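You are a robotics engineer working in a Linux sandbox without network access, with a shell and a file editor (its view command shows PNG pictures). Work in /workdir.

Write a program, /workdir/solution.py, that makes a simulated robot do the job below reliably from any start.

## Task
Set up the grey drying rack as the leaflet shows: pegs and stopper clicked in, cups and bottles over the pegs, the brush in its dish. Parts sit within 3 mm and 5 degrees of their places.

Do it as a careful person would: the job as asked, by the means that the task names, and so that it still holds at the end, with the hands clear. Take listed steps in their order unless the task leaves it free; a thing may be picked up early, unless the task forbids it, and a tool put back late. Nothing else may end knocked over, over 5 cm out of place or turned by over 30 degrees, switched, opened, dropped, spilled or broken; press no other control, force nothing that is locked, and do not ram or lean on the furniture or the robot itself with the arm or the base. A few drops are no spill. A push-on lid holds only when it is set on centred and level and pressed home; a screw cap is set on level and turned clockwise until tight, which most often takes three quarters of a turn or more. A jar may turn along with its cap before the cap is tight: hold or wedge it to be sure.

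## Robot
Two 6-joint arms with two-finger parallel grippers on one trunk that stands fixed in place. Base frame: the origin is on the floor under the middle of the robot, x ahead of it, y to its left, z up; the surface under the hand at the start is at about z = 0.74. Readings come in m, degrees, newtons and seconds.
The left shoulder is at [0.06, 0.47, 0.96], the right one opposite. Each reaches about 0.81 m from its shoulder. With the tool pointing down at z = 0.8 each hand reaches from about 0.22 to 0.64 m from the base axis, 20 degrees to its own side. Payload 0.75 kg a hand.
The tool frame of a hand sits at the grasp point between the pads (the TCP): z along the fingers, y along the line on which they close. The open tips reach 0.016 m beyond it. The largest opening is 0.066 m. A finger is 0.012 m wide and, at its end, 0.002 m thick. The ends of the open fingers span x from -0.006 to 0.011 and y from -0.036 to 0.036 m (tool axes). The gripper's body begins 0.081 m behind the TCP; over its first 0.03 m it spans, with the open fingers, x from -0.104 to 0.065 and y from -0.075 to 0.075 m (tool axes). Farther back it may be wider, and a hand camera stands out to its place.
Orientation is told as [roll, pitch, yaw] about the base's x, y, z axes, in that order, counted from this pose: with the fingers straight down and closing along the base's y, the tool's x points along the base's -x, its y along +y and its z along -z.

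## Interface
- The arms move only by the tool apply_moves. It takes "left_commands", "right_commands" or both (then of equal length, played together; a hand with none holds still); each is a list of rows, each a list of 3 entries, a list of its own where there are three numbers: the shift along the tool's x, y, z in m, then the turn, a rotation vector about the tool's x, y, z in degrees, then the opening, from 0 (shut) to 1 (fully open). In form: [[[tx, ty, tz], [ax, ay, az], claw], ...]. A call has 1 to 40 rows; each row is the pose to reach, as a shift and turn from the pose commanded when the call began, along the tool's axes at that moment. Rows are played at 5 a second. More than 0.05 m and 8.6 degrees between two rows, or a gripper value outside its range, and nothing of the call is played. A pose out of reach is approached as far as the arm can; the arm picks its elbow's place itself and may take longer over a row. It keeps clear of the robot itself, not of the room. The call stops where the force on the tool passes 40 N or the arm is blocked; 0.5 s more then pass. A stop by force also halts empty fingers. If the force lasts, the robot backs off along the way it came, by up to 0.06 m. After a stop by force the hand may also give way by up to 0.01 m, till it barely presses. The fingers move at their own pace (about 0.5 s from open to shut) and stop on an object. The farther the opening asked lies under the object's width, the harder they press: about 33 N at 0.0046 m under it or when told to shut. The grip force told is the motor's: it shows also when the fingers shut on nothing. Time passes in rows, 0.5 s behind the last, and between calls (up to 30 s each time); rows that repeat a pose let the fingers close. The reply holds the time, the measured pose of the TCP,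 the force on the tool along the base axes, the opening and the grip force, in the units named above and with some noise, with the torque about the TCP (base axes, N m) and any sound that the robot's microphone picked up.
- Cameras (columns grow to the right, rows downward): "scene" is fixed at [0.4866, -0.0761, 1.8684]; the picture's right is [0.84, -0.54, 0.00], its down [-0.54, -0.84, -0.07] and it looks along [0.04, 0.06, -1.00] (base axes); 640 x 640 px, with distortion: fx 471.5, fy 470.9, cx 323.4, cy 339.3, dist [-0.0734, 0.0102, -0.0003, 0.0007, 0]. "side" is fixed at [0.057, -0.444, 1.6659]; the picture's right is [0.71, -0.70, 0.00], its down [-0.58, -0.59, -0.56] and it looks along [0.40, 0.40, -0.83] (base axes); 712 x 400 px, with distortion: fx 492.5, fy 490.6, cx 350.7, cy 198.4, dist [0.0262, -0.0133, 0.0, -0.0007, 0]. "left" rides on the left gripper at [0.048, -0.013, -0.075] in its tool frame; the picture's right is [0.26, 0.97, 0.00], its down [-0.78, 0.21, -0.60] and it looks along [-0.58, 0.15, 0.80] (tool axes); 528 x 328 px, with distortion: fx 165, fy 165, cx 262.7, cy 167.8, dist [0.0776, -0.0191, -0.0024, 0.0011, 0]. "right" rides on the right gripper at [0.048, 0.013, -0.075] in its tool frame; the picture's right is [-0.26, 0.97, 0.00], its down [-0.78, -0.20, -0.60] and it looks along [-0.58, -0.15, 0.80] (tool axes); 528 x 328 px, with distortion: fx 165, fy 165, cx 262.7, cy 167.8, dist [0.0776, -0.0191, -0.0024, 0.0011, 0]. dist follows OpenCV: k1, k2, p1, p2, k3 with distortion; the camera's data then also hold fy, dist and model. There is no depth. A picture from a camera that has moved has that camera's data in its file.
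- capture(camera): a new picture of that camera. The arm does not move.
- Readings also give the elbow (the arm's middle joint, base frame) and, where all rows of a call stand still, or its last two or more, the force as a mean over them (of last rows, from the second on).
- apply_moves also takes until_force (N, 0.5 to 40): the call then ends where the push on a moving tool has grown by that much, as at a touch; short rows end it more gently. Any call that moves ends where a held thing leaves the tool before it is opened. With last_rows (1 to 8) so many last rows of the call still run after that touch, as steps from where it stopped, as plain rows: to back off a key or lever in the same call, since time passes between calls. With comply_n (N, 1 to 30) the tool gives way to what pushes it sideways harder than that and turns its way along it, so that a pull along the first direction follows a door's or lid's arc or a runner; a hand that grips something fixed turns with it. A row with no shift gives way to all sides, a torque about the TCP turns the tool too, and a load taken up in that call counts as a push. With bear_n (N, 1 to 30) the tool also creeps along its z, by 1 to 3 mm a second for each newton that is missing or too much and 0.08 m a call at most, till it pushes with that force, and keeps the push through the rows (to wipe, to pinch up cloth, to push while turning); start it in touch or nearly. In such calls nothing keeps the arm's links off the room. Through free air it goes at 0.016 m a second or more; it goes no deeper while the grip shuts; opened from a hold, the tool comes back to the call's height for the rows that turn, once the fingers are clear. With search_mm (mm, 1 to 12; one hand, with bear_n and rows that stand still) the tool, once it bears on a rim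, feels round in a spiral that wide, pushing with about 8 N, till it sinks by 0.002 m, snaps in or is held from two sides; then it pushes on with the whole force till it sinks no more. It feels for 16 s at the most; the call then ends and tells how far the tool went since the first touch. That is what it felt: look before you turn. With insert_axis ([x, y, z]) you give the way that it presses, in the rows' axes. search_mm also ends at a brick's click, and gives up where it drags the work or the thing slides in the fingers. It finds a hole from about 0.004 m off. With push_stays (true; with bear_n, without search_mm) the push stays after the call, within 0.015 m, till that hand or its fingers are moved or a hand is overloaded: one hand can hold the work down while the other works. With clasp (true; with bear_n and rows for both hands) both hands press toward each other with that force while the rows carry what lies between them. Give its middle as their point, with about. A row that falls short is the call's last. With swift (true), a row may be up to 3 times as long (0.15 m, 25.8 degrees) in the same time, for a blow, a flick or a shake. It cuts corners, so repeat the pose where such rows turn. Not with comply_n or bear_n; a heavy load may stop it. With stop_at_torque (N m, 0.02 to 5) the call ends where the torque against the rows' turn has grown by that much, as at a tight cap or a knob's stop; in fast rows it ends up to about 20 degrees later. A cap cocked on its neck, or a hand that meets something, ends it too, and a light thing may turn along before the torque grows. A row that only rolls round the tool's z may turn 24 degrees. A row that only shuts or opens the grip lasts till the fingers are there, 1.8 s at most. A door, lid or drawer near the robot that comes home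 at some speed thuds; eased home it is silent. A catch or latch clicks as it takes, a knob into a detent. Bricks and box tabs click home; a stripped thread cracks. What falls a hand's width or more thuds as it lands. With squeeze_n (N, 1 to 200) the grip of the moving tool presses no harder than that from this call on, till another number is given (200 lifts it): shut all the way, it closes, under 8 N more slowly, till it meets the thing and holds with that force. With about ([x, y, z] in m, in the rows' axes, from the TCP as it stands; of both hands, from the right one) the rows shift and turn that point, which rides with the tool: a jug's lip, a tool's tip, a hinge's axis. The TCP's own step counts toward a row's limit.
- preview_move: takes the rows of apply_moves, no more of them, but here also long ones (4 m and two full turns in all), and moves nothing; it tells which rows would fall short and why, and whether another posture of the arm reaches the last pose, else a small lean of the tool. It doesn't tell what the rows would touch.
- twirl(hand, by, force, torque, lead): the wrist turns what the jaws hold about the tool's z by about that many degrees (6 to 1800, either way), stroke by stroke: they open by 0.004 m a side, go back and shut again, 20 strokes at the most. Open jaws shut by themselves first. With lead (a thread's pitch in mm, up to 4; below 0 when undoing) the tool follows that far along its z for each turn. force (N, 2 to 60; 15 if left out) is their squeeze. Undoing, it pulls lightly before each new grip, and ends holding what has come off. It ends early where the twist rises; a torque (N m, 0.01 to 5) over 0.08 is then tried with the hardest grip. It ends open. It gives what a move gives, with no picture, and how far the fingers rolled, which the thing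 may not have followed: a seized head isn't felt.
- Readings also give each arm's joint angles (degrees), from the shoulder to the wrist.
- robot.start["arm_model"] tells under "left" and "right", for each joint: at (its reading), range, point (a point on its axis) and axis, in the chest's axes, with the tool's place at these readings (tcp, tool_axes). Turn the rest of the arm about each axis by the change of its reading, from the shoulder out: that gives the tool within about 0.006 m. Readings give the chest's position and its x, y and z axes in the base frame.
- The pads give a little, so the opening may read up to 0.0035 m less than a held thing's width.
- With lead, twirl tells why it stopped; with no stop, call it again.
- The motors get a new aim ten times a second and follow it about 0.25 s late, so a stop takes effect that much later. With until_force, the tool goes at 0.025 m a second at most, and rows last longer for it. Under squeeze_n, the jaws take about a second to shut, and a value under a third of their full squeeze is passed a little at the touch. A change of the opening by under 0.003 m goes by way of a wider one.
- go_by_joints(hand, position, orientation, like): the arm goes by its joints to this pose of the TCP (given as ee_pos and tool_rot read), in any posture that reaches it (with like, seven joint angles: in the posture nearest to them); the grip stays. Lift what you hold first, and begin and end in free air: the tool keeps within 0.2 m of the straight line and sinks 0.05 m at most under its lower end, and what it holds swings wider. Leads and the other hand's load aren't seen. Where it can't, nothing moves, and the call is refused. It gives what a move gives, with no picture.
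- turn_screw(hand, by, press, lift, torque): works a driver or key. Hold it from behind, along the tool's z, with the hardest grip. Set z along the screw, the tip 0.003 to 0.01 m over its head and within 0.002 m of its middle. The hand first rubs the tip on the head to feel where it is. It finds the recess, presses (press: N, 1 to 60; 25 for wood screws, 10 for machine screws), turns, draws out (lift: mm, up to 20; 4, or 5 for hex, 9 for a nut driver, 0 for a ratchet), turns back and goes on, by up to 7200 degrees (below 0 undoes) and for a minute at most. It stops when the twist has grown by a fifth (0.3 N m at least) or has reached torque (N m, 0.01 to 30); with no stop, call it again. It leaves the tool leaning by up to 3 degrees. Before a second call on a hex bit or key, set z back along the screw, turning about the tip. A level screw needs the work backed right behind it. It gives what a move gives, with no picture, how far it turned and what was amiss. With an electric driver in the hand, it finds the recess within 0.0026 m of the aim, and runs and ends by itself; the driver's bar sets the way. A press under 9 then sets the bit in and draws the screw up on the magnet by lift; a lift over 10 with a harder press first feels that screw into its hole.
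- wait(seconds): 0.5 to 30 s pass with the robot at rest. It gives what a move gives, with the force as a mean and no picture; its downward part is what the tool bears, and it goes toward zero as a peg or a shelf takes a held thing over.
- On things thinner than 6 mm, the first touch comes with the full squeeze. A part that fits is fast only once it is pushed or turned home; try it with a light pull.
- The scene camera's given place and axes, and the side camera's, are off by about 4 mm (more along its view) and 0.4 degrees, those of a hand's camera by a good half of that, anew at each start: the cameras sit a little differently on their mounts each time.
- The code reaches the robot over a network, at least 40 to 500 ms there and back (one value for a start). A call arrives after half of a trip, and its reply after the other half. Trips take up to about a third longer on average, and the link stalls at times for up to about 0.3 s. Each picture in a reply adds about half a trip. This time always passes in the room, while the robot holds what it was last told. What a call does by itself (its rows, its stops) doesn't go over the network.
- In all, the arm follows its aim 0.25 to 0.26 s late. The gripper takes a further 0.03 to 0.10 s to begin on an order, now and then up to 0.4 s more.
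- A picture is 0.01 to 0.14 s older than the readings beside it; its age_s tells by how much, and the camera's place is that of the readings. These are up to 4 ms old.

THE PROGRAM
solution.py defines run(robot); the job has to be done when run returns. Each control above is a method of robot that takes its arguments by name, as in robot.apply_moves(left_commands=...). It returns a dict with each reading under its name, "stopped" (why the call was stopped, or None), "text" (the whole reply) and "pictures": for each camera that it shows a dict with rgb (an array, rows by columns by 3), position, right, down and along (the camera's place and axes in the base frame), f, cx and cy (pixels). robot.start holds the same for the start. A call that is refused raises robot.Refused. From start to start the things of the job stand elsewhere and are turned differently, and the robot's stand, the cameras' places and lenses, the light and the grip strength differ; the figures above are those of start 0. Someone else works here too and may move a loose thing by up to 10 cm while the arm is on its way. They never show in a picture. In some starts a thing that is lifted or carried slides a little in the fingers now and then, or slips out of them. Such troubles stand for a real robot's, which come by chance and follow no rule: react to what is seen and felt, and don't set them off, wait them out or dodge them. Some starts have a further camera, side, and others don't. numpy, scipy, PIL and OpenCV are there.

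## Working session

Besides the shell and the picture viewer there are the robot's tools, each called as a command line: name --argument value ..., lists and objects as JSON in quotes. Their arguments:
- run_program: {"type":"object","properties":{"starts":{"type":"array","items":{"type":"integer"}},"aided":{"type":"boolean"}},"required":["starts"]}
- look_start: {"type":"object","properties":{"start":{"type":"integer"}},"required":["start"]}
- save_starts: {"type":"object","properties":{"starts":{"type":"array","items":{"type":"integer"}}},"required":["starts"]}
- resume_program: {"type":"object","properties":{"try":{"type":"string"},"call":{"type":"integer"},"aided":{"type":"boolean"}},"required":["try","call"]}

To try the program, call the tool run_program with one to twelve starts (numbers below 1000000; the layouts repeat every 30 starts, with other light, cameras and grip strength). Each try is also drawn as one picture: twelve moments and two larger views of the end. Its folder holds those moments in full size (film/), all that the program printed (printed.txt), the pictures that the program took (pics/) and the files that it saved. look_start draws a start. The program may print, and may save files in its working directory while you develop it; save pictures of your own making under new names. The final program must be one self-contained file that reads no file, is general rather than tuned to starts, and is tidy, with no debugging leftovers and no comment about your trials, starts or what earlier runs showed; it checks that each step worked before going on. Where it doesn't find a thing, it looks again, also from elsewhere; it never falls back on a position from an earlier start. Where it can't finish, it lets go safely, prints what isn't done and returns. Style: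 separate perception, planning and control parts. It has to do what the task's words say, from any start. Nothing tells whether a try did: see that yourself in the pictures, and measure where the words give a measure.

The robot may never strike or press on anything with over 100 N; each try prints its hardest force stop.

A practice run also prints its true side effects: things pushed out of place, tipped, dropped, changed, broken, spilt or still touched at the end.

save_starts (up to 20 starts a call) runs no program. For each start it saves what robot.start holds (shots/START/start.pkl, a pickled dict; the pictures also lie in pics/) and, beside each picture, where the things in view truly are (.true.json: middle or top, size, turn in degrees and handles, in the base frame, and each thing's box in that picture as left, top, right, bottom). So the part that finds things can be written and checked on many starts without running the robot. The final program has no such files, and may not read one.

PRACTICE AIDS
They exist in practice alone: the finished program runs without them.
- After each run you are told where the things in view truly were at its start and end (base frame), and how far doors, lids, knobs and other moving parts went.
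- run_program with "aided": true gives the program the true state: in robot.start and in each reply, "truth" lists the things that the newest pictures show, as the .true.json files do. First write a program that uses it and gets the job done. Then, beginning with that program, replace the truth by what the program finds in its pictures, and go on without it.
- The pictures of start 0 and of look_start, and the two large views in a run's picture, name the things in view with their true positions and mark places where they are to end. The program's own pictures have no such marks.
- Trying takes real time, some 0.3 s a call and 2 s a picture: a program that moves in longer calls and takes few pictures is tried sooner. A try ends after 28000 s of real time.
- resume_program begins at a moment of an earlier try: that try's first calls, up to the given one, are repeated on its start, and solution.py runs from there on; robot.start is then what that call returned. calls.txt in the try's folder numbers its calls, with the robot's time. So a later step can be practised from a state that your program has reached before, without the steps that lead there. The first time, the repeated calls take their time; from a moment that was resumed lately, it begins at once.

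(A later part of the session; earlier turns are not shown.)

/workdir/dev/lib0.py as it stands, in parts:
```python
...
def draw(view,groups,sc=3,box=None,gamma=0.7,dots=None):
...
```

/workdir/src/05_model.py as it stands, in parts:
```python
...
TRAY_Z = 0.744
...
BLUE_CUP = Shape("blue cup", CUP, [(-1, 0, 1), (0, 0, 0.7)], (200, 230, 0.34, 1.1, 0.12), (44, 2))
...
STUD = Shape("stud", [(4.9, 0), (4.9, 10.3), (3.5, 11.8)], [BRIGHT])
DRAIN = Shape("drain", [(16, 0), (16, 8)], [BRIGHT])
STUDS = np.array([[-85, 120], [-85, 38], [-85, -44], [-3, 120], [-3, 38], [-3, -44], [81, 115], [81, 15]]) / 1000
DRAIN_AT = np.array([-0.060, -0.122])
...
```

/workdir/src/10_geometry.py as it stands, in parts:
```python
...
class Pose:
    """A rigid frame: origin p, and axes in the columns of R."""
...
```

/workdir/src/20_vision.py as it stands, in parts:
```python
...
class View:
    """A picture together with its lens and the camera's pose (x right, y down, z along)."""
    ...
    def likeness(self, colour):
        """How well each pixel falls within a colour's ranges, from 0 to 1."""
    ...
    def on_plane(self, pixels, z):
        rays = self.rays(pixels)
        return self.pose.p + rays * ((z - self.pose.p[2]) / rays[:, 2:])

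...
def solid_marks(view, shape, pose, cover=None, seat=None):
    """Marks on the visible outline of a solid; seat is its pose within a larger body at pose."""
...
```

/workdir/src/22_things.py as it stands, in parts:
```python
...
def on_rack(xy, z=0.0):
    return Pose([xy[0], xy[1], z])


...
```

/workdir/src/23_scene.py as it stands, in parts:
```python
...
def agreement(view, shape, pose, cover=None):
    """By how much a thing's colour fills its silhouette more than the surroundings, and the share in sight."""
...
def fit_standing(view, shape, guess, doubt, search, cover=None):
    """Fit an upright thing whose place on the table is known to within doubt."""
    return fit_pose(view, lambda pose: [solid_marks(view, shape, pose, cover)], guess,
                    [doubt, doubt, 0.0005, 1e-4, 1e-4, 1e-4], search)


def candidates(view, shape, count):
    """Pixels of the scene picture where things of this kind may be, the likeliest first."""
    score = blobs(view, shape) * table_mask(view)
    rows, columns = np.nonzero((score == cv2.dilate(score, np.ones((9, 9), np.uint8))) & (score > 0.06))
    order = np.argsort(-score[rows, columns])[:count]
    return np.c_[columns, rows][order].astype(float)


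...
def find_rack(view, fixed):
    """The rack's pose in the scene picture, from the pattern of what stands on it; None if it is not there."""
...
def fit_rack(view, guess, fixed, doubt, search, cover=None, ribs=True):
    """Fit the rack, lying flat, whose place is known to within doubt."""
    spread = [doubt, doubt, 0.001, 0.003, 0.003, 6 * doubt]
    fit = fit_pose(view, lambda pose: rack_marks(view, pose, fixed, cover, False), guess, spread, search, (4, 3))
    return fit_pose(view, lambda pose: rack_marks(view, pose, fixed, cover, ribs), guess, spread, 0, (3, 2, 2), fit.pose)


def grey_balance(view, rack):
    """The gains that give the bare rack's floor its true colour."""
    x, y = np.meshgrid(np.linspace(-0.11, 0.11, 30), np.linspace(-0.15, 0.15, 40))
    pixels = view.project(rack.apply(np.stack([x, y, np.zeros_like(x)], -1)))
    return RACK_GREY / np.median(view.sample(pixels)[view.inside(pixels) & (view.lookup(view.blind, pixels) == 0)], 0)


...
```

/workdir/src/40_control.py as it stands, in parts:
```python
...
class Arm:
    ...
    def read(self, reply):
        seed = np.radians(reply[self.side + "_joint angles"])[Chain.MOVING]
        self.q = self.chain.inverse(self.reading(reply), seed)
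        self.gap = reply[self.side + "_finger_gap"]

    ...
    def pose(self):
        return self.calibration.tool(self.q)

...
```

```bash
cd /workdir; cat src/40_control.py src/50_job.py; cat dev/devlib.py dev/e5.py dev/build.py dev/lib0.py
```

```text
# ----------------------------------------------------------------------------
# Control: soft arms with friction, steered by their readings
# ----------------------------------------------------------------------------

SAG = np.radians([0.0, -1.27, -0.45, 0.0, 0.0, 0.0])    # command minus reading, midway through the slack
SLACK = np.radians([0.1, 0.68, 0.15, 0.08, 0.08, 0.08])
FAST, STEADY, SLOW = 0.16, 0.09, 0.03                   # metres a second
ROW_TIME = 0.2


class Arm:
    """One arm: what it reads, what it was last told, and where it truly is."""

    def __init__(self, start, side):
        self.side, self.sign = side, 1 if side == "left" else -1
        self.chain = Chain(start, side)
        mount = self.reading(start).inverse() @ stated_pose(start["pictures"][side])
        self.calibration = Calibration(self.chain, mount)
        self.read(start)
        self.aim, self.sag, self.opening = self.q.copy(), SAG.copy(), 1.0

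    def reading(self, reply):
        return Pose(reply[self.side + "_ee_pos"], axes_of_reading(reply[self.side + "_tool_rot"]))

    def read(self, reply):
        seed = np.radians(reply[self.side + "_joint angles"])[Chain.MOVING]
        self.q = self.chain.inverse(self.reading(reply), seed)
        self.gap = reply[self.side + "_finger_gap"]

    @property
    def pose(self):
        return self.calibration.tool(self.q)

    def stretch(self, pose):
        return self.chain.stretch(pose.shifted(-self.calibration.values[10:13]))

    def reaches(self, pose):
        """Whether the pose lies within the joints' ranges, with the wrist bent the usual way."""
        seed = self.chain.rest.copy()
        seed[0] += np.radians(wrap(heading(pose.p - self.chain.shoulder) - heading(self.chain.tool.p - self.chain.shoulder))
                              ) * np.sign(self.chain.axes[0, 2])
        q = self.chain.inverse(pose, seed)
        return (np.all((q > self.chain.limits[:, 0] + 0.08) & (q < self.chain.limits[:, 1] - 0.08)) and q[4] > 0.15
                and np.abs(self.chain.forward(q)[0].step_to(pose)).max() < 1e-4)

    def aims_along(self, path):
        """Joint commands that lead through true poses, each joint's slack being taken up where it turns round."""
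        q, lead, aims = self.q, self.aim - self.q, []
        for pose in path:
            target = self.calibration.joints_for(pose, q)
            sag = SAG + (self.sag - SAG) * np.exp(-np.abs(target - self.q).max() / 0.3)
            lead = np.clip(lead + sag - self.sag + 12 * (target - q), sag - SLACK, sag + SLACK)
            aims.append(target + lead)
            q, self.sag = target, sag
        return aims

    def learn_slack(self, before, last_step):
        """After a free move, note where in its slack each joint has come to rest."""
        lead = self.aim - self.q
        moved = (np.abs(self.q - before) > 0.002) & ((self.q - before) * last_step > 0)
        self.sag = np.where(moved, lead - np.sign(last_step) * SLACK, np.clip(self.sag, lead - SLACK, lead + SLACK))

    def forget_command(self):
        """After a stop the robot has taken a new aim near where the arm is."""
        self.sag = SAG.copy()
        self.aim = self.q + SAG

    def rows_to(self, aims):
        base = self.chain.forward(self.aim)[0].inverse()
        steps = [base @ self.chain.forward(aim)[0] for aim in aims]
        return [[step.p.tolist(), np.degrees(rotvec(step.R)).tolist(), self.opening] for step in steps]


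def timed(start, waypoints, speed):
    """One pose a row through the waypoints, starting and ending each leg gently."""
    poses = []
    for a, b in zip([start] + waypoints, waypoints):
        step = a.step_to(b)
        length = max(np.linalg.norm(step[:3]), 0.3 * np.linalg.norm(step[3:]))
        if length > 0.0005 or b is waypoints[-1]:
            count = 1 + int(1.3 * length / (speed * ROW_TIME))
            t = np.arange(1, count + 1) / count
            poses += between(a, b, 0.4 * t + 0.6 * t * t * (3 - 2 * t))
    return poses


class Rig:
    """The robot's arms and cameras."""

    def __init__(self, robot):
        self.robot = robot
        self.left, self.right = self.arms = [Arm(robot.start, side) for side in ("left", "right")]
        self.gains = {}
        self.heard = ""

    def take_in(self, reply):
        for arm in self.arms:
            arm.read(reply)
        self.heard += reply["text"]

    def picture(self, camera):
        return self.robot.capture(camera=camera)["pictures"][camera]

    def scene_view(self, camera="scene"):
        view = View(self.picture(camera), gains=self.gains.get(camera, 1.0))
        for arm in self.arms:
            blind_arm(view, arm.chain, arm.q)
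        return view

    def hand_view(self, arm):
        picture = self.picture(arm.side)
        arm.q = arm.chain.inverse(stated_pose(picture) @ arm.calibration.stated_mount.inverse(), arm.q)
        view = View(picture, arm.calibration.camera(arm.q), self.gains.get(arm.side, 1.0))
        blind_fingers(view, arm.pose, arm.gap)
        return view

    def go_by_joints(self, arm, pose):
        self.take_in(self.robot.go_by_joints(hand=arm.side, position=pose.p.tolist(),
                                             orientation=reading_of_axes(pose.R).tolist()))
        arm.aim, arm.sag = arm.chain.inverse(pose, arm.q), SAG.copy()

    def play(self, aims, **options):
        """Play joint commands, given for each arm that moves; tell why it stopped, if it did."""
        count = max(map(len, aims.values()))
        aims = {arm: own + own[-1:] * (count - len(own)) for arm, own in aims.items()}
        aims = self.spaced(aims)
        for first in range(0, len(next(iter(aims.values()))), 40):
            part = {arm: own[first:first + 40] for arm, own in aims.items()}
            reply = self.robot.apply_moves(**{arm.side + "_commands": arm.rows_to(own) for arm, own in part.items()},
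                                           **options)
            self.take_in(reply)
            for arm, own in part.items():
                arm.aim = own[-1]
            if reply["stopped"] or "short" in reply["text"]:
                for arm in part:
                    arm.forget_command()
                return reply["stopped"] or "out of reach"
        return None

    @staticmethod
    def spaced(aims):
        """The same commands, with rows put in where two lie too far apart for one step."""
        pieces = 1
        for arm, own in aims.items():
            poses = [arm.chain.forward(q)[0] for q in [arm.aim] + own]
            steps = np.array([a.step_to(b) for a, b in zip(poses, poses[1:])])
            size = np.maximum(np.linalg.norm(steps[:, :3], axis=1) / 0.046, np.linalg.norm(steps[:, 3:], axis=1) / 0.135)
            pieces = np.maximum(pieces, 1 + size.astype(int))
        return {arm: [a + (b - a) * (k + 1) / n for a, b, n in zip([arm.aim] + own, own, pieces) for k in range(n)]
                for arm, own in aims.items()}

    def move_together(self, routes, speed=FAST, free=True, **options):
        """Lead each given arm through its true waypoints; free tells that nothing will hold it up."""
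        before = {arm: arm.q for arm in routes}
        paths = {arm: timed(arm.pose, waypoints, speed) for arm, waypoints in routes.items()}
        aims = {arm: arm.aims_along(path) for arm, path in paths.items()}
        last = {arm: own[-1] - ([arm.aim] + own)[-2] for arm, own in aims.items()}
        stopped = self.play({arm: own + own[-1:] for arm, own in aims.items()}, **options)
        if free and not stopped:
            for arm in routes:
                arm.learn_slack(before[arm], last[arm])
        return stopped

    def move(self, arm, *waypoints, speed=FAST, **options):
        return self.move_together({arm: list(waypoints)}, speed, **options)

    def settle(self, arm, goal, across=0.001, height=0.002, tries=5):
        """Correct until the tool is this close to goal; tell whether it is."""
        for attempt in range(tries + 1):
            miss = arm.pose.step_to(goal)
            if np.hypot(*miss[:2]) < across and abs(miss[2]) < height and np.linalg.norm(miss[3:]) < 0.015:
                return True
            if attempt < tries:
                self.move(arm, goal, speed=SLOW)
        return False

    def set_gap(self, arm, gap, **options):
        arm.opening = float(np.clip(gap / FULL_GAP, 0, 1))
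        return self.play({arm: [arm.aim] * 3}, **options)
# ----------------------------------------------------------------------------
# The job
# ----------------------------------------------------------------------------

WORK_X = 0.38


class Trouble(Exception):
    """A step has not worked."""


class Job:
    def __init__(self, robot):
        self.rig, self.world = Rig(robot), World()

    # --- getting ready

    @staticmethod
    def rest_pose(arm):
        return Pose([0.25, 0.42 * arm.sign, 0.98], tool_axes(0, 0))

    def travel(self, arm, goal, points=None, but=None, speed=FAST):
        points = hand_points(arm.gap) if points is None else points
        route = plan_route(arm, arm.pose, goal, points, TABLE_Z + 0.035, self.world.obstacles(but))
        stopped = self.rig.move(arm, *route, speed=speed)
        if stopped:
            raise Trouble(f"the {arm.side} arm stopped: {stopped}")

    def park(self, arm):
        if np.linalg.norm(arm.pose.p - self.rest_pose(arm).p) > 0.04:
            self.travel(arm, self.rest_pose(arm))

    def get_ready(self):
        rig, world = self.rig, self.world
        for arm in rig.arms:
            rig.go_by_joints(arm, self.rest_pose(arm))
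        view = rig.scene_view()
        fit = fit_rack(view, find_rack(view, world.on_rack()), world.on_rack(), 0.01, 3, ribs=False)
        world.rack = Pose([*fit.pose.p[:2], TABLE_Z + RACK_FLOOR], rot_z(fit.pose.yaw))
        rig.gains["scene"] = grey_balance(view, world.rack)
        missing = world.survey(rig.scene_view())
        note("rack", mm(world.rack.p), world.rack.yaw, fit.support, "missing", [s.name for s in missing])  # DEV
        for arm in rig.arms:
            self.find_fingers(arm)
            self.calibrate(arm)
            self.park(arm)

    def find_fingers(self, arm):
        """Measure where the camera sits on the hand, from the open fingers against the bare table."""
        self.rig.set_gap(arm, FULL_GAP)
        self.travel(arm, Pose([0.27, 0.3 * arm.sign, 0.9], tool_axes(0, -10)))
        view = View(self.rig.picture(arm.side), arm.calibration.stated_mount)
        fit = fit_pose(view, lambda pose: finger_marks(view, pose, arm.gap), Pose(), [0.003] * 3 + [1e-5] * 3, 8, (5, 3, 2))
        note("fingers", mm(fit.pose.p), fit.support)  # DEV
        if fit.good(0.6):
            arm.calibration.mount = arm.calibration.stated_mount.shifted(-fit.pose.p)

    def calibrate(self, arm):
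        """Look at the bare rack from several sides, to learn where the arm truly is."""
        world, calibration, balances = self.world, arm.calibration, []
        for x, y, z, azimuth, tilt in ((-0.12, 0.06, 0.88, 0, 0), (-0.09, 0.10, 0.86, -40, 5), (-0.14, 0.05, 0.84, 0, 30),
                                       (-0.06, 0.05, 0.86, -45, 35), (-0.20, -0.04, 0.83, -30, 25),
                                       (-0.07, 0.13, 0.85, -70, 20), (-0.22, 0.12, 0.82, -20, 20),
                                       (-0.04, 0.03, 0.81, -45, 45)):
            goal = Pose([world.rack.p[0] + x, y * arm.sign, z], tool_axes(azimuth * arm.sign, tilt))
            self.travel(arm, within_reach(arm, goal))
            view = self.rig.hand_view(arm)
            if len(calibration.sightings) < 3:
                view.pose = aim_at_studs(view, world.rack.apply(np.c_[STUDS, np.full(len(STUDS), 0.007)])) or view.pose
            spread = [0.005] * 3 + [0.02] * 3
            fit = fit_pose(view, lambda pose: rack_marks(view, pose, world.on_rack(), ribs=False), world.rack, spread, 6, (4, 3))
            fit = fit_pose(view, lambda pose: rack_marks(view, pose, world.on_rack()), world.rack, spread, 0, (3, 2, 2), fit.pose)
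            note("cal", arm.side, pstr(world.rack.step_to(fit.pose)), "%.2f" % fit.support, fit.count)  # DEV
            if fit.good(0.6, 80):
                calibration.learn(arm.q, view.pose, fit, world.rack, np.zeros(6))
                balances.append(grey_balance(view, fit.pose))
        if len(balances) < 5:
            raise Trouble(f"the {arm.side} hand's camera cannot make out the rack")
        self.rig.gains[arm.side] = np.median(balances, 0)

    # --- the rack

    def sight_rack(self, arm, view, doubt, cover=None):
        """Refine the rack's place from a hand's picture."""
        world = self.world
        hidden = cover_of(view, nearer_than(view, world.rack, world.loose_things()))
        cover = hidden if cover is None else cover | hidden
        fit = fit_rack(view, world.rack, world.on_rack(), doubt, int(4 + 600 * doubt), cover)
        note("rack seen", pstr(world.rack.step_to(fit.pose)), "%.2f" % fit.support, fit.count)  # DEV
        shot("rack", view, rack_marks(view, fit.pose, world.on_rack(), cover))  # DEV
        if fit.good(0.55, 50):
            world.rack = Pose([*fit.pose.p[:2], TABLE_Z + RACK_FLOOR], rot_z(fit.pose.yaw))
        return fit

    def slide_rack(self, goal, contact):
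        """Slide the rack with both shut hands, whose tips bear at contact (x and z on the rack)."""
        rig, world = self.rig, self.world

        def hand_at(arm, rack, back=0.0, up=0.0):
            tip = rack.apply([contact[0] + back, 0.125 * arm.sign, contact[1] + up])
            R = tool_axes(-35 * arm.sign, 8)
            return Pose(tip - R @ [0.0033, 0, 0.016], R)

        way = np.sign(goal.p[0] - world.rack.p[0])
        for arm in rig.arms:
            rig.set_gap(arm, 0.0, squeeze_n=10)
            self.travel(arm, hand_at(arm, world.rack, -0.012 * way, 0.025))
            rig.settle(arm, hand_at(arm, world.rack, -0.012 * way, 0.025), 0.003, 0.004)
        rig.move_together({arm: [hand_at(arm, world.rack, -0.012 * way, -0.006)] for arm in rig.arms}, SLOW, False)
        for share in (0.0, 0.25, 0.5, 0.75, 1.0):
            rack = between(world.rack, goal, [share])[0]
            rig.move_together({arm: [hand_at(arm, rack, 0.0, -0.006)] for arm in rig.arms}, 0.05, False)
            for arm in rig.arms:  # DEV
                note("slide", arm.side, pstr(hand_at(arm, rack).step_to(arm.pose)), force(arm))  # DEV
        rig.move_together({arm: [hand_at(arm, goal, -0.012 * way, -0.002), hand_at(arm, goal, -0.012 * way, 0.04)]
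                           for arm in rig.arms}, STEADY)
        world.rack = goal
        for arm in rig.arms:
            rig.set_gap(arm, FULL_GAP, squeeze_n=200)
            self.park(arm)
        view = rig.scene_view()
        fit = fit_rack(view, find_rack(view, world.on_rack()), world.on_rack(), 0.01, 3, ribs=False)
        note("slid", pstr(goal.step_to(fit.pose)), fit.support)  # DEV
        world.rack = Pose([*fit.pose.p[:2], TABLE_Z + RACK_FLOOR], rot_z(fit.pose.yaw))

    # --- taking and putting

    def take(self, thing, plan):
        """Grip a standing thing; give its pose in the tool's frame."""
        rig, arm, shape = self.rig, plan.arm, thing.shape
        grasp = lambda: grasp_pose(shape, thing.pose.p, plan.take_azimuth, plan.tilt)
        back = stand_off(shape, plan.tilt)
        self.travel(arm, backed_off(grasp(), back))
        for _ in range(3):
            view = rig.hand_view(arm)
            cover = cover_of(view, nearer_than(view, thing.pose, self.world.obstacles(thing)))
            fit = fit_standing(view, shape, thing.pose, 0.01, 14, cover)
            moved = np.linalg.norm(fit.pose.p - thing.pose.p)
            note("take", shape.name, mm(fit.pose.p - thing.pose.p), "%.2f" % fit.support, fit.count, np.round(agreement(view, shape, fit.pose, cover), 2))  # DEV
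            shot("take", view, [solid_marks(view, shape, fit.pose, cover)])  # DEV
            if not fit.good(0.45, 20):
                raise Trouble(f"the {shape.name} is not where it was")
            thing.pose = fit.pose
            rig.settle(arm, backed_off(grasp(), back), 0.0015, 0.004)
            if moved < 0.006:
                break
        rig.move(arm, backed_off(grasp(), 0.004), speed=SLOW)
        note("approach", pstr(backed_off(grasp(), 0.004).step_to(arm.pose)))  # DEV
        rig.settle(arm, grasp(), 0.0012, 0.0015)
        note("at grasp", pstr(grasp().step_to(arm.pose)))  # DEV
        rig.set_gap(arm, 0.0)
        note("gap", mm(arm.gap), "expected", mm(shape.grip_width), pstr(grasp().step_to(arm.pose)))  # DEV
        grip = arm.pose.inverse() @ thing.pose
        grip.p[1] -= (grip.p + shape.grip_height * grip.axis)[1]
        self.world.loose.remove(thing)
        rig.move(arm, arm.pose.raised(0.02), speed=STEADY)
        return self.sight_held(arm, rig.hand_view(arm), shape, grip)

    def sight_held(self, arm, view, shape, grip):
        tool = arm.pose
        fit = fit_pose(view, lambda pose: [solid_marks(view, shape, pose)], tool @ grip, [0.002] * 3 + [0.04, 0.04, 1e-4], 5)
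        seen = tool.inverse() @ fit.pose
        note("held", pstr(grip.step_to(seen)), "%.2f" % fit.support, fit.count, "gap", mm(arm.gap), "sd", mm(np.sqrt(np.diag(np.linalg.inv(fit.information + np.eye(6))))[:5]))  # DEV
        shot("held", view, [solid_marks(view, shape, fit.pose)])  # DEV
        return seen if fit.good(0.5, 20) else grip

    def carry_over(self, plan, shape, grip, seat, lift):
        """Bring a held thing to lift above its seat; give the tool's pose for the seat, and the grip as seen."""
        rig, arm, world = self.rig, plan.arm, self.world

        def seated():
            R = tool_axes(plan.put_azimuth, plan.tilt)
            R = rot_between(R @ grip.axis, UP) @ R
            return Pose(world.rack.apply(seat) - R @ grip.p, R)

        self.travel(arm, seated().raised(lift + 0.012), np.vstack([hand_points(arm.gap), grip.apply(solid_points(shape))]))
        for doubt in (0.004, 0.002):
            view = rig.hand_view(arm)
            grip = self.sight_held(arm, view, shape, grip)
            self.sight_rack(arm, view, doubt, cover_of(view, [(shape, arm.pose @ grip)], 3))
            rig.settle(arm, seated().raised(lift))
            note("over", pstr(seated().raised(lift).step_to(arm.pose)))  # DEV
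        return seated(), grip
import pickle, time, os
np.set_printoptions(precision=2, suppress=True, linewidth=220)
class Spy:
    """Wraps the robot: counts calls, logs replies."""
    def __init__(s, robot): s.r=robot; s.start=robot.start; s.Refused=robot.Refused; s.n=0; s.last=robot.start
    def __getattr__(s, name):
        def call(**kw):
            rep=getattr(s.r,name)(**kw); s.n+=1
            if name!='capture':
                s.last=rep
                extra=[l for l in rep['text'].split('\n') if not l.startswith(('clock','left_','right_','chest','left joints','right joints'))]
                if extra or rep['stopped']: note('   reply',name,rep['stopped'],extra)
            return rep
        return call
_LOG=[]; _SPY=[None]
def note(*a):
    if not _LOG: _LOG.append(open('log.txt','w'))
    s=_SPY[0]
    print('%4d %6.1f'%(s.n,s.last['clock']) if s else '',*a,file=_LOG[0],flush=True)
def spy(robot):
    _SPY[0]=Spy(robot); return _SPY[0]
def mm(v): return (np.asarray(v)*1000).round(1)
def pstr(step): return '%s %s'%(mm(step[:3]),np.degrees(step[3:]).round(1))
def force(arm): return _SPY[0].last[arm.side+'_wrist_force']
def shot(name,view,groups,sc=2):
    im=cv2.resize((255*np.clip(view.rgb/255,0,1)**.75).astype(np.uint8)[...,::-1],None,fx=sc,fy=sc,interpolation=cv2.INTER_CUBIC)
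    for m in groups:
        if not len(m): continue
        o,t=m.measure(view,2)
        for p,oo,tt in zip(m.pixels,o,t): cv2.circle(im,tuple(np.rint((p+0.5)*sc-0.5).astype(int)),1,(0,220,0) if abs(oo)<0.9 and tt>0.15 else (0,0,255),-1)
    if view.width==528: im=im[::-1,::-1].copy()
    cv2.putText(im,'%d %s'%(_SPY[0].n,name),(5,22),0,0.7,(0,255,255),2)
    os.makedirs('shots',exist_ok=True); cv2.imwrite('shots/%04d_%s.jpg'%(_SPY[0].n,name.replace(' ','_')),im,[1,85])
def run(robot):
    job=Job(spy(robot)); rig,world=job.rig,job.world
    job.get_ready()
    job.slide_rack(Pose([WORK_X,*world.rack.p[1:]],world.rack.R),(-0.119,0.0))
    rig.robot=None; pickle.dump(job,open('job.pkl','wb')) if False else None; rig.robot=_SPY[0]
    note('checkpoint')
    for k,(shape,seat) in enumerate(LEAFLET[:4]):
        thing=min((t for t in world.loose if t.shape is shape),key=lambda t:t.pose.p[0])
        plan=plan_transfer(rig.arms,shape,thing.pose.p,world.rack.apply(seat),0.03,world.obstacles(thing)); arm=plan.arm
        note('plan',arm.side,plan.tilt,plan.take_azimuth,plan.put_azimuth)
        grip=job.take(thing,plan)
        goal,grip=job.carry_over(plan,shape,grip,seat,0.017)
        off=np.array([0,0,0.]) if k<2 else np.array([.002,0,0]) if k==2 else np.array([0,.0035,0])
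        rig.settle(arm,goal.raised(0.015).shifted(off))
        for z in (11,8,5,2,-2,-6,-10,-15,-20,-26,-32):
            rig.heard=''
            st=rig.move(arm,goal.raised(z/1000).shifted(off),speed=SLOW,free=False)
            note('down',z,pstr(goal.step_to(arm.pose)),force(arm),mm(arm.gap),'lead',np.degrees(arm.aim-arm.q))
            if st or 'click' in rig.heard: break
        job.sight_held(arm,rig.hand_view(arm),shape,grip)
        arm.sag=SAG.copy(); rig.play({arm:[arm.q+SAG+SLACK*[0,1,0,0,0,0]]*2})
        note('relaxed',pstr(goal.step_to(arm.pose)),force(arm))
        rig.set_gap(arm,0.04); rig.move(arm,backed_off(arm.pose,0.04),speed=STEADY); rig.set_gap(arm,FULL_GAP)
        view=rig.hand_view(arm); want=world.rack@Pose(seat)
        f=fit_pose(view,lambda p:[solid_marks(view,shape,p)],want,[.004]*3+[.05,.05,1e-4],8); note('result',pstr(want.step_to(f.pose)),f.support); shot('result',view,[solid_marks(view,shape,f.pose)])
        world.fitted.append((shape,Pose(seat)))
        job.sight_rack(arm,view,0.003)
    job.park(arm)
import glob,sys,re
# build.py final | build.py dev [extra.py]
mode=sys.argv[1]
parts=[open(f).read().rstrip('\n')+'\n' for f in sorted(glob.glob('/workdir/src/*.py'))]
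if mode=='final':
    out='\n\n'.join(parts); out='\n'.join(l for l in out.split('\n') if not l.endswith('# DEV'))
    out=re.sub(r'\n{4,}','\n\n\n',out)
else:
    out='\n\n'.join(parts[:1]+[open('/workdir/dev/devlib.py').read()]+parts[1:]+[open(f).read() for f in sys.argv[2:]])
compile(out,'solution.py','exec'); open('/workdir/solution.py','w').write(out); print(out.count('\n'),'lines')
import numpy as np, cv2, pickle, json, glob
from scipy.spatial.transform import Rotation
from scipy.optimize import least_squares
np.set_printoptions(precision=2,suppress=True,linewidth=200)
EDGE_NOISE=1.0
for f in sorted(glob.glob('/workdir/src/*.py')): exec(compile(open(f).read(),f,'exec'))
def start(s): return pickle.load(open(f'/workdir/shots/{s}/start.pkl','rb'))
def truth(s):
    th={}
    for f in glob.glob(f'/workdir/shots/{s}/pics/*.true.json'):
        for t in json.load(open(f))['things']: th[(t['name'],tuple(t['centre']))]=t
    return list(th.values())
def draw(view,groups,sc=3,box=None,gamma=0.7,dots=None):
    im=(255*np.clip(view.rgb/255,0,1)**gamma).astype(np.uint8)[...,::-1]
    im=cv2.resize(im,None,fx=sc,fy=sc,interpolation=cv2.INTER_CUBIC)
    cs,_=cv2.findContours(cv2.resize(view.blind,None,fx=sc,fy=sc,interpolation=cv2.INTER_NEAREST),cv2.RETR_LIST,cv2.CHAIN_APPROX_SIMPLE); cv2.drawContours(im,cs,-1,(255,0,255),1)
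    for m in groups:
        if not len(m): continue
        o,t=m.measure(view,2)
        for p,oo,tt in zip(m.pixels,o,t):
            cv2.circle(im,tuple(np.rint((p+0.5)*sc-0.5).astype(int)),1,(0,255,0) if abs(oo)<0.7 and tt>0.15 else (0,0,255),-1)
    if box is not None: im=im[max(0,int(box[1]*sc)):int(box[3]*sc),max(0,int(box[0]*sc)):int(box[2]*sc)]
    return im
def tile(ims,cols):
    H=max(i.shape[0] for i in ims);W=max(i.shape[1] for i in ims)
    ims=[cv2.copyMakeBorder(i,0,H-i.shape[0],0,W-i.shape[1],cv2.BORDER_CONSTANT) for i in ims]
    while len(ims)%cols: ims.append(np.zeros_like(ims[0]))
    return np.vstack([np.hstack(ims[i:i+cols]) for i in range(0,len(ims),cols)])
```

View /workdir/start0/pics/000_scene.png

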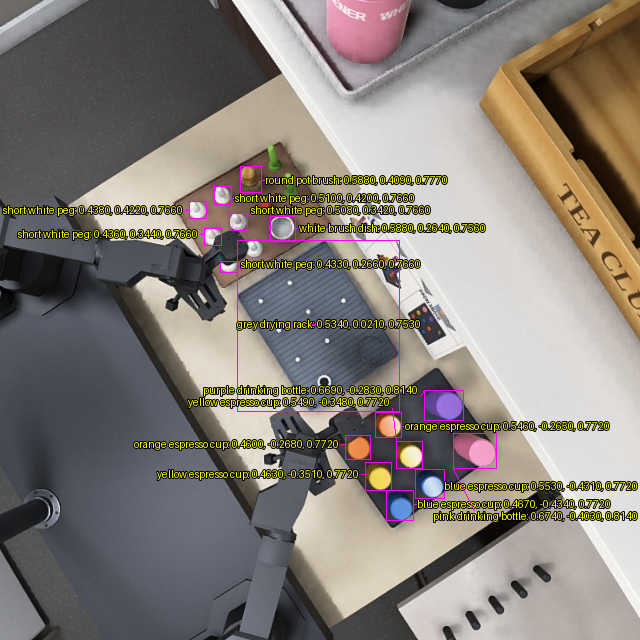

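```bash
cd /workdir; grep -v "reply" runs/007_start0/log.txt | grep -E "plan|down|result|relaxed|slide|slid|over" | cut -c1-200 | head -90; grep "reply" runs/007_start0/log.txt | cut -c1-260 | head -8
```

```text
  50  115.8 slide left [ 7.1 -0.6  1.2] [-0.9 -0.8  0.1] [11.1, -8.4, -2.4]
  50  115.8 slide right [ 7.6 -0.9  1. ] [ 0.6 -0.7 -0.2] [11.8, 9.7, -1.2]
  51  118.3 slide left [15.8  1.1  4.9] [-1.3 -1.6  1. ] [13.3, -8.0, -2.4]
  51  118.3 slide right [15.8 -3.7  5.1] [ 1.4 -1.5 -1.1] [7.4, 2.2, -1.7]
  52  121.0 slide left [ 2.7 -1.9 -2. ] [-0.3 -0.3 -0. ] [8.2, -9.5, -6.6]
  52  121.0 slide right [ 2.   1.8 -3.4] [ 0.3 -0.3  0.1] [8.6, 9.7, -6.6]
  53  123.3 slide left [ 2.6 -2.7 -1.9] [-0.2 -0.3 -0.1] [6.0, -8.7, -6.6]
  53  123.3 slide right [ 1.7  2.5 -3.6] [ 0.2 -0.5  0.1] [7.2, 10.7, -6.4]
  54  125.7 slide left [ 0.8 -3.1 -1.7] [-0.6 -0.6 -0. ] [5.5, -9.6, -6.2]
  54  125.7 slide right [ 1.4  2.3 -3.6] [ 0.5 -0.4  0.2] [5.9, 10.7, -7.6]
  60  140.1 slid [131.3  -0.5  -0.1] [-0.   0.  -0.4] 0.9349593495934959
  60  140.1 plan left 30 -13.029037676847082 -47.398670527559055
  76  169.2 over [ 0.2 -0.5  0.9] [-0.3 -0.1 -0.2]
  82  176.7 over [-0.2  0.2 -0.9] [0.  0.2 0. ]
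  83  178.2 down 11 [-0.3  1.5 10. ] [ 0.3  0.1 -0. ] [-3.6, 5.1, 3.9] 15.8 lead [ 0.03 -0.62 -0.23  0.22 -0.31 -0.25]
  84  179.5 down 8 [ 0.3 -0.3  9.4] [-0.  -0.2  0.1] [0.5, -0.9, 4.3] 15.8 lead [-0.06 -0.56 -0.34  0.51 -0.07 -0.58]
  85  180.8 down 5 [ 0.3 -0.8  9.1] [-0.2 -0.2  0.1] [-1.3, 1.6, 6.8] 15.8 lead [-0.25 -0.33 -0.28  0.34 -0.26 -0.57]
  86  182.4 down 2 [ 0.1 -1.6  8.7] [-0.2 -0.3  0.1] [-0.8, -0.8, 9.4] 15.8 lead [-0.32 -0.11  0.06  0.39 -0.43 -0.66]
  87  184.1 down -2 [ 0.7 -2.2  8.1] [-0.5 -0.5 -0. ] [-9.6, 11.4, 10.9] 15.6 lead [-0.28  0.21 -0.02  0.27 -0.38 -0.45]
  88  186.1 down -6 [ 0.3 -2.1  3.3] [-0.4 -0.4 -0.1] [-9.1, 9.7, 10.8] 15.8 lead [-0.28  0.2  -0.23  0.2  -0.37 -0.3 ]
  89  187.8 down -10 [ 1.2 -3.1  2.7] [-0.6 -0.5 -0.1] [-9.3, 9.5, 12.6] 15.8 lead [-0.27  0.3  -0.03  0.16 -0.68 -0.09]
  90  189.7 down -15 [ 1.7 -3.6  2.5] [-0.8 -0.7 -0.1] [-7.0, 6.8, 18.1] 15.8 lead [-0.24  0.83  0.04  0.05 -0.7  -0.06]
  91  191.8 down -20 [ 1.9 -4.   2.4] [-0.9 -0.9 -0.2] [-16.9, 18.2, 23.9] 15.8 lead [-0.23  1.4  -0.33 -0.14 -0.83  0.15]
  92  194.2 down -26 [ 3.  -5.7  2.8] [-1.  -1.2 -0.1] [-7.0, 8.5, 2.3] 15.6 lead [ 0.   -1.27 -0.45  0.    0.    0.  ]
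  94  196.2 relaxed [ 3.  -5.7  3. ] [-1.1 -1.1 -0.2] [-1.5, 1.8, 5.9]
  98  201.4 result [ 2.  -1.9  2.1] [4.  0.5 0. ] 0.6730769230769231
  98  201.4 plan left 20 -17.671780430822587 -52.99724407944838
 111  227.7 over [ 0.4 -0.2 -0.1] [-0.2 -0.2  0. ]
 114  231.2 over [-0.8 -0.2 -0.6] [ 0.1  0.1 -0. ]
 115  232.7 down 11 [ 3.2  0.2 13.6] [-0.4 -0.3  0. ] [0.5, -1.4, 4.9] 16.2 lead [ 0.01 -0.58 -0.41  0.04  0.44 -0.04]
 116  234.3 down 8 [ 2.5  0.  10.7] [-0.4 -0.1  0. ] [-0.3, 1.1, 4.3] 16.2 lead [ 0.18 -0.57 -0.37 -0.07  0.28  0.01]
 117  235.8 down 5 [ 2.2 -0.2 10.3] [-0.4 -0.1  0. ] [-5.0, 8.2, 7.3] 16.2 lead [ 0.15 -0.31 -0.32 -0.06 -0.02 -0.02]
 118  237.4 down 2 [ 2.  -1.1  9.2] [-0.5 -0.3  0. ] [-6.6, 7.8, 10.8] 16.2 lead [ 0.09 -0.13 -0.32 -0.04 -0.01 -0.09]
 119  239.2 down -2 [ 1.4 -2.9  5. ] [-0.6 -0.5 -0. ] [-6.8, 9.9, 8.2] 16.4 lead [-0.09 -0.25 -0.12  0.12  0.12 -0.29]
 120  241.0 down -6 [ 1.6 -3.2  3.6] [-0.8 -0.6 -0.1] [-3.2, 2.1, 13.6] 16.4 lead [-0.26  0.07 -0.23  0.09  0.12 -0.29]
 121  243.0 down -10 [ 1.9 -3.6  3.5] [-0.7 -0.5 -0.1] [-9.6, 12.5, 18.6] 16.4 lead [-0.25  0.31  0.19  0.02 -0.63 -0.07]
 122  245.1 down -15 [ 1.8 -3.8  3.5] [-1.  -0.7 -0.3] [-15.5, 20.4, 22.0] 16.2 lead [-0.21  1.   -0.18 -0.13 -0.64  0.24]
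 123  247.4 down -20 [ 1.9 -3.9  3.4] [-1.3 -0.9 -0.3] [-16.1, 21.1, 27.7] 16.2 lead [-0.19  1.76 -0.69 -0.18 -0.47  0.29]
 124  249.7 down -26 [ 1.7 -4.   3.4] [-1.2 -1.1 -0.2] [2.3, -4.2, 2.5] 16.0 lead [ 0.   -1.27 -0.45  0.    0.    0.  ]
 126  251.7 relaxed [ 1.6 -4.   3.5] [-1.2 -1.1 -0.3] [-8.4, 10.1, 6.4]
 130  256.7 result [ 1.5 -1.1  2. ] [ 2.9 -0.5  0. ] 0.5980392156862745
 130  256.7 plan left 20 -6.334064315125339 -42.08861356356075
 142  283.1 over [0.3 0.2 2. ] [ 0.  -0.1  0. ]
 145  286.6 over [-0.4 -0.7 -0.3] [0.  0.2 0.2]
 147  289.3 down 11 [ 3.2 -0.3 12.8] [-0.1 -0.2 -0. ] [0.0, 1.1, 3.8] 16.0 lead [ 0.16 -0.73 -0.15  0.07 -0.01 -0.2 ]
 148  291.0 down 8 [ 3.  -0.7 10.9] [-0.4 -0.2  0. ] [1.5, -0.8, 4.6] 16.0 lead [ 0.17 -0.54 -0.32  0.    0.18  0.02]
 149  292.5 down 5 [ 2.8 -0.9 10.5] [-0.4 -0.2  0. ] [-2.9, 2.8, 6.4] 16.0 lead [ 0.14 -0.27 -0.39 -0.15 -0.11 -0.01]
 150  294.1 down 2 [ 3.8 -1.8  9.3] [-0.7 -0.5  0.1] [-1.6, 1.0, 8.3] 16.4 lead [ 0.14 -0.12 -0.29 -0.17  0.15 -0.01]
 151  295.8 down -2 [ 4.1 -3.3  7.5] [-1.  -0.9  0. ] [1.9, -1.2, 8.0] 16.2 lead [ 0.02  0.14 -0.47 -0.04  0.56 -0.13]
 152  297.8 down -6 [ 3.9 -4.   5.1] [-0.8 -0.7 -0.1] [-14.1, 12.7, 12.3] 16.2 lead [-0.2   0.09 -0.16 -0.22 -0.09 -0.08]
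 153  299.8 down -10 [ 4.1 -4.2  4.9] [-1.  -0.8 -0.1] [-7.0, 6.7, 18.0] 16.0 lead [-0.2   0.56 -0.02 -0.24 -0.35  0.09]
 154  301.9 down -15 [ 4.2 -4.5  4.7] [-0.9 -1.  -0.4] [-8.9, 5.9, 25.3] 16.0 lead [-0.23  1.1  -0.06 -0.16 -0.7   0.38]
 155  304.2 down -20 [ 4.6 -4.8  4.6] [-1.  -1.2 -0.3] [-8.3, 8.7, 27.9] 16.0 lead [-0.28  1.65 -0.13  0.04 -0.96  0.11]
 156  306.6 down -26 [ 4.4 -4.9  4.7] [-0.9 -1.3 -0.4] [-4.4, 2.1, 4.6] 16.2 lead [ 0.   -1.27 -0.45  0.    0.    0.  ]
 158  308.6 relaxed [ 4.2 -4.8  4.8] [-1.  -1.1 -0.4] [-9.5, 8.8, 6.9]
 162  313.8 result [ 2.8 -1.5  2.1] [ 2.1 -0.1  0. ] 0.53
 162  313.8 plan left 15 -24.288588298166744 -47.8117385462224
 176  338.9 over [ 0.6 -0.2 -0.7] [ 0.  -0.3 -0.1]
 179  342.3 over [0.7 0.7 0. ] [-0.  -0.1  0.5]
 181  345.1 down 11 [-0.3  3.9 11.2] [-0.5 -0.2 -0.1] [1.7, -2.3, 2.2] 16.0 lead [-0.02 -0.71 -0.56  0.04  0.6  -0.06]
 182  346.5 down 8 [-0.4  3.7 11. ] [-0.5 -0.  -0.2] [-7.7, 10.1, 3.4] 16.0 lead [ 0.19 -0.47 -0.67 -0.28  0.24  0.25]
 183  348.0 down 5 [-0.3  2.4  9.9] [-0.5 -0.3 -0.2] [-6.5, 7.4, 5.0] 16.0 lead [ 0.04 -0.31 -0.57 -0.01  0.03  0.01]
 184  349.6 down 2 [-0.9 -0.1  6.4] [-0.6 -0.4 -0.4] [-8.1, 7.5, 7.0] 16.0 lead [-0.38 -0.53 -0.24 -0.03  0.04  0.01]
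 185  351.1 down -2 [-0.8 -0.3  4.2] [-0.6 -0.4 -0.3] [-1.1, 1.0, 10.2] 16.0 lead [-0.39 -0.34  0.12 -0.   -0.21 -0.12]
 186  352.8 down -6 [-1.  -0.5  0.4] [-0.6 -0.4 -0.2] [-2.6, 2.8, 10.3] 16.0 lead [-0.44 -0.28  0.1   0.04 -0.23 -0.29]
 187  354.5 down -10 [-0.6 -0.6 -0.5] [-0.7 -0.6 -0.1] [-4.2, 2.2, 16.5] 16.0 lead [-0.46  0.15 -0.06  0.16 -0.29 -0.55]
 188  356.4 down -15 [-0.4 -0.6 -0.6] [-1.  -0.5 -0.2] [-7.3, 7.0, 21.0] 16.0 lead [-0.31  0.82 -0.51 -0.23 -0.53 -0.  ]
 189  358.5 down -20 [ 0.4 -1.5 -2.4] [-1.2 -0.6 -0.2] [5.0, -5.9, 0.7] 16.4 lead [ 0.   -1.27 -0.45  0.    0.    0.  ]
 191  360.5 relaxed [ 0.2 -1.4 -2.3] [-1.2 -0.6 -0.2] [-3.7, 4.5, 2.1]
 195  365.8 result [ 0.4 -0.2 -0.6] [-0.1  0.2 -0. ] 0.9473684210526315
  92  194.2    reply apply_moves stopped in row 8 (left hand): the force on the tool passed its limit at 40 N (the readings are from after the stop); the commanded pose is now the measured one ['stops so far: 1, the hardest at 40 N', 'stopped in row 8 (left ha
  94  196.2    reply apply_moves None ['stops so far: 1, the hardest at 40 N']
  95  197.9    reply apply_moves None ['stops so far: 1, the hardest at 40 N']
  96  199.7    reply apply_moves None ['stops so far: 1, the hardest at 40 N']
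  97  201.4    reply apply_moves None ['stops so far: 1, the hardest at 40 N']
  99  207.0    reply apply_moves None ['stops so far: 1, the hardest at 40 N']
 101  209.2    reply apply_moves None ['stops so far: 1, the hardest at 40 N']
 102  212.3    reply apply_moves None ['stops so far: 1, the hardest at 40 N']
```

```bash
cd /workdir; ls runs/007_start0/ runs/007_start0/pics | head -30; head -5 runs/007_start0/log.txt; head -8 runs/007_start0/calls.txt | cut -c1-200; cat tmp/sc.py; grep "rack seen" runs/007_start0/log.txt
```

```text
runs/007_start0/:
calls.txt
film
film.png
log.txt
pics
printed.txt
shots
solution.py

runs/007_start0/pics:
000_left.json
000_left.png
000_right.json
000_right.png
000_scene.json
000_scene.png
000_side.json
000_side.png
003_scene.json
003_scene.png
004_scene.json
004_scene.png
008_left.json
008_left.png
010_left.json
010_left.png
013_left.json
013_left.png
015_left.json
   4    4.1 rack [536.1  27.3 753.5] -0.018976820091704323 0.926829268292683 missing ['blue cup']
   7   10.5 fingers [-1.5 -0.3 -3.1] 0.9883720930232558
   9   15.1 cal left [ 0.1 -0.  -2. ] [-0.2 -0.7 -0.1] 0.92 510
  11   19.1 cal left [ 0.2 -0.2 -2.4] [ 0.7 -0.8 -0.3] 0.96 491
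  13   23.1 cal left [-0.9 -0.1 -1.5] [ 0.2 -0.3 -0.1] 0.88 493
1 1.9 s go_by_joints
2 4.1 s go_by_joints
3 4.5 s capture
4 5.3 s capture
5 8.0 s apply_moves
6 10.5 s apply_moves
7 11.0 s capture
8 15.1 s apply_moves
exec(open('dev/lib0.py').read())
import time
fixed=[(STUD,on_rack(x)) for x in STUDS]+[(DRAIN,on_rack(DRAIN_AT))]
K={SHORT_PEG:6,TALL_PEG:2,STOPPER:1,DISH:1,BRUSH:1,ORANGE_CUP:2,YELLOW_CUP:2,BLUE_CUP:2,PINK_BOTTLE:1,PURPLE_BOTTLE:1}
ims=[]
for s in range(30):
    st=start(s); v=View(st['pictures']['scene']); t0=time.time()
    for h in('left','right'): ch=Chain(st,h); blind_arm(v,ch,ch.rest)
    t=[t for t in truth(s) if 'rack' in t['name']][0]
    r=find_rack(v,fixed)
    if r is None: print(s,'no rack'); continue
    f=fit_rack(v,r,fixed,.01,3,ribs=False); b=v.blind; v=View(st['pictures']['scene'],gains=grey_balance(v,f.pose)); v.blind=b
    o='%d rack %s %.1f s%.2f'%(s,(f.pose.p[:2]-t['centre'][:2])*1e3,f.pose.yaw-t['yaw']-90,f.support); G=[]
    C=sorted([(r,sh,p) for sh,n in K.items() for r,p in find_standing(v,sh,n,0*v.blind,lambda xy:TRAY_Z)],key=lambda c:-c[0]); A=[]; rej=[]
    for r,sh,p in C:
        if any(np.linalg.norm((p.p-q.p)[:2])<sh.radius+h.radius-.006 for _,h,q in A): continue
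        if sum(h is sh for _,h,_ in A)<K[sh]: A.append((r,sh,p))
        else: rej.append('%s %.2f'%(sh.name,r))
    print(o,len(A),'min',['%s %.2f'%(sh.name,r) for r,sh,p in A[-2:]],'rej',rej[:3],'t%.1f'%(time.time()-t0))
    if s%5==2:
        px=v.project(np.array([[.3,.55,.75],[.3,-.55,.75],[.75,.55,.75],[.75,-.55,.75]])); ims.append(draw(v,[solid_marks(v,sh,p) for r,sh,p in A]+rack_marks(v,f.pose,fixed,ribs=False),1,(*px.min(0),*px.max(0))))
cv2.imwrite('tmp/a.jpg',tile(ims,3))
  71  161.4 rack seen [ 0.9 -0.5 -0.2] [-0.1  0.   0.1] 0.94 232
  77  169.2 rack seen [ 0.2  0.3 -0.4] [-0.1  0.   0. ] 0.94 222
  98  201.4 rack seen [ 0.7 -1.2 -0.3] [-0.  0.  0.] 0.75 322
 108  222.7 rack seen [-0.  -0.4 -0.2] [-0.  0.  0.] 0.83 260
 112  227.7 rack seen [-0.2  0.3  0.1] [-0.1  0.  -0. ] 0.85 246
 130  256.7 rack seen [ 0.7 -0.5 -0.2] [-0.1  0.   0.1] 0.70 356
 141  280.6 rack seen [-0.9  0.4 -0.4] [ 0.  -0.  -0.1] 0.66 270
 143  283.1 rack seen [ 0.3 -0.1 -0.4] [ 0. -0. -0.] 0.66 261
 162  313.8 rack seen [ 0.2 -0.1 -0.7] [ 0.1 -0.   0. ] 0.59 373
 174  335.0 rack seen [ 0.1 -0.3  0. ] [0. 0. 0.] 0.77 272
 177  338.9 rack seen [-0.3  0.1  0.2] [ 0. -0. -0.] 0.77 266
 195  365.8 rack seen [ 0.2  0.  -0.1] [ 0. -0.  0.] 0.76 480
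```

```bash
cd /workdir; cat > tmp/t1.py <<'E'
exec(open('dev/lib0.py').read())
def load(path):
    d=json.load(open(path+'.json')); d['rgb']=cv2.imread(path+'.png')[...,::-1]; return d
p=load('runs/007_start0/pics/004_scene'); print({k:v for k,v in p.items() if k!='rgb'})
v=View(p); fixed=[(STUD,on_rack(x)) for x in STUDS]+[(DRAIN,on_rack(DRAIN_AT))]
f=fit_rack(v,find_rack(v,fixed),fixed,.01,3,ribs=False); v=View(p,gains=grey_balance(v,f.pose))
G=[]
for px in candidates(v,BLUE_CUP,8):
    xy=v.on_plane(px,TRAY_Z+.028)[0,:2]; fit=fit_standing(v,BLUE_CUP,Pose([*xy,TRAY_Z]),.02,7); print(px,fit.pose.p,fit.support,agreement(v,BLUE_CUP,fit.pose)); G.append(solid_marks(v,BLUE_CUP,fit.pose))
cv2.imwrite('tmp/a.jpg',np.hstack([draw(v,G,4,(330,370,520,550),1),cv2.resize(cv2.cvtColor((v.likeness(BLUE_CUP.colour)*255).astype(np.uint8),cv2.COLOR_GRAY2BGR)[370:550,330:520],None,fx=4,fy=4)]))
E
python tmp/t1.py
```

```text
{'position': [0.4866, -0.0761, 1.8684], 'right': [0.8425, -0.5387, 0.0], 'down': [-0.5374, -0.8404, -0.0698], 'along': [0.0376, 0.0588, -0.9976], 'f': 471.5, 'cx': 323.4, 'cy': 339.3, 'fy': 470.9, 'dist': [-0.0734, 0.0102, -0.0003, 0.0007, 0], 'model': 'radial', 'age_s': 0.099}
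[399. 506.] [ 0.47 -0.43  0.74] 0.8666666666666667 (0.9341655373573303, 1.0)
[423. 477.] [ 0.55 -0.41  0.74] 0.28888888888888886 (0.29822665452957153, 1.0)
[387. 269.] [0.75 0.05 0.74] 0.3695652173913043 (0.060797616839408875, 1.0)
[423. 326.] [ 0.75 -0.11  0.74] 0.5217391304347826 (0.0717020109295845, 1.0)
```

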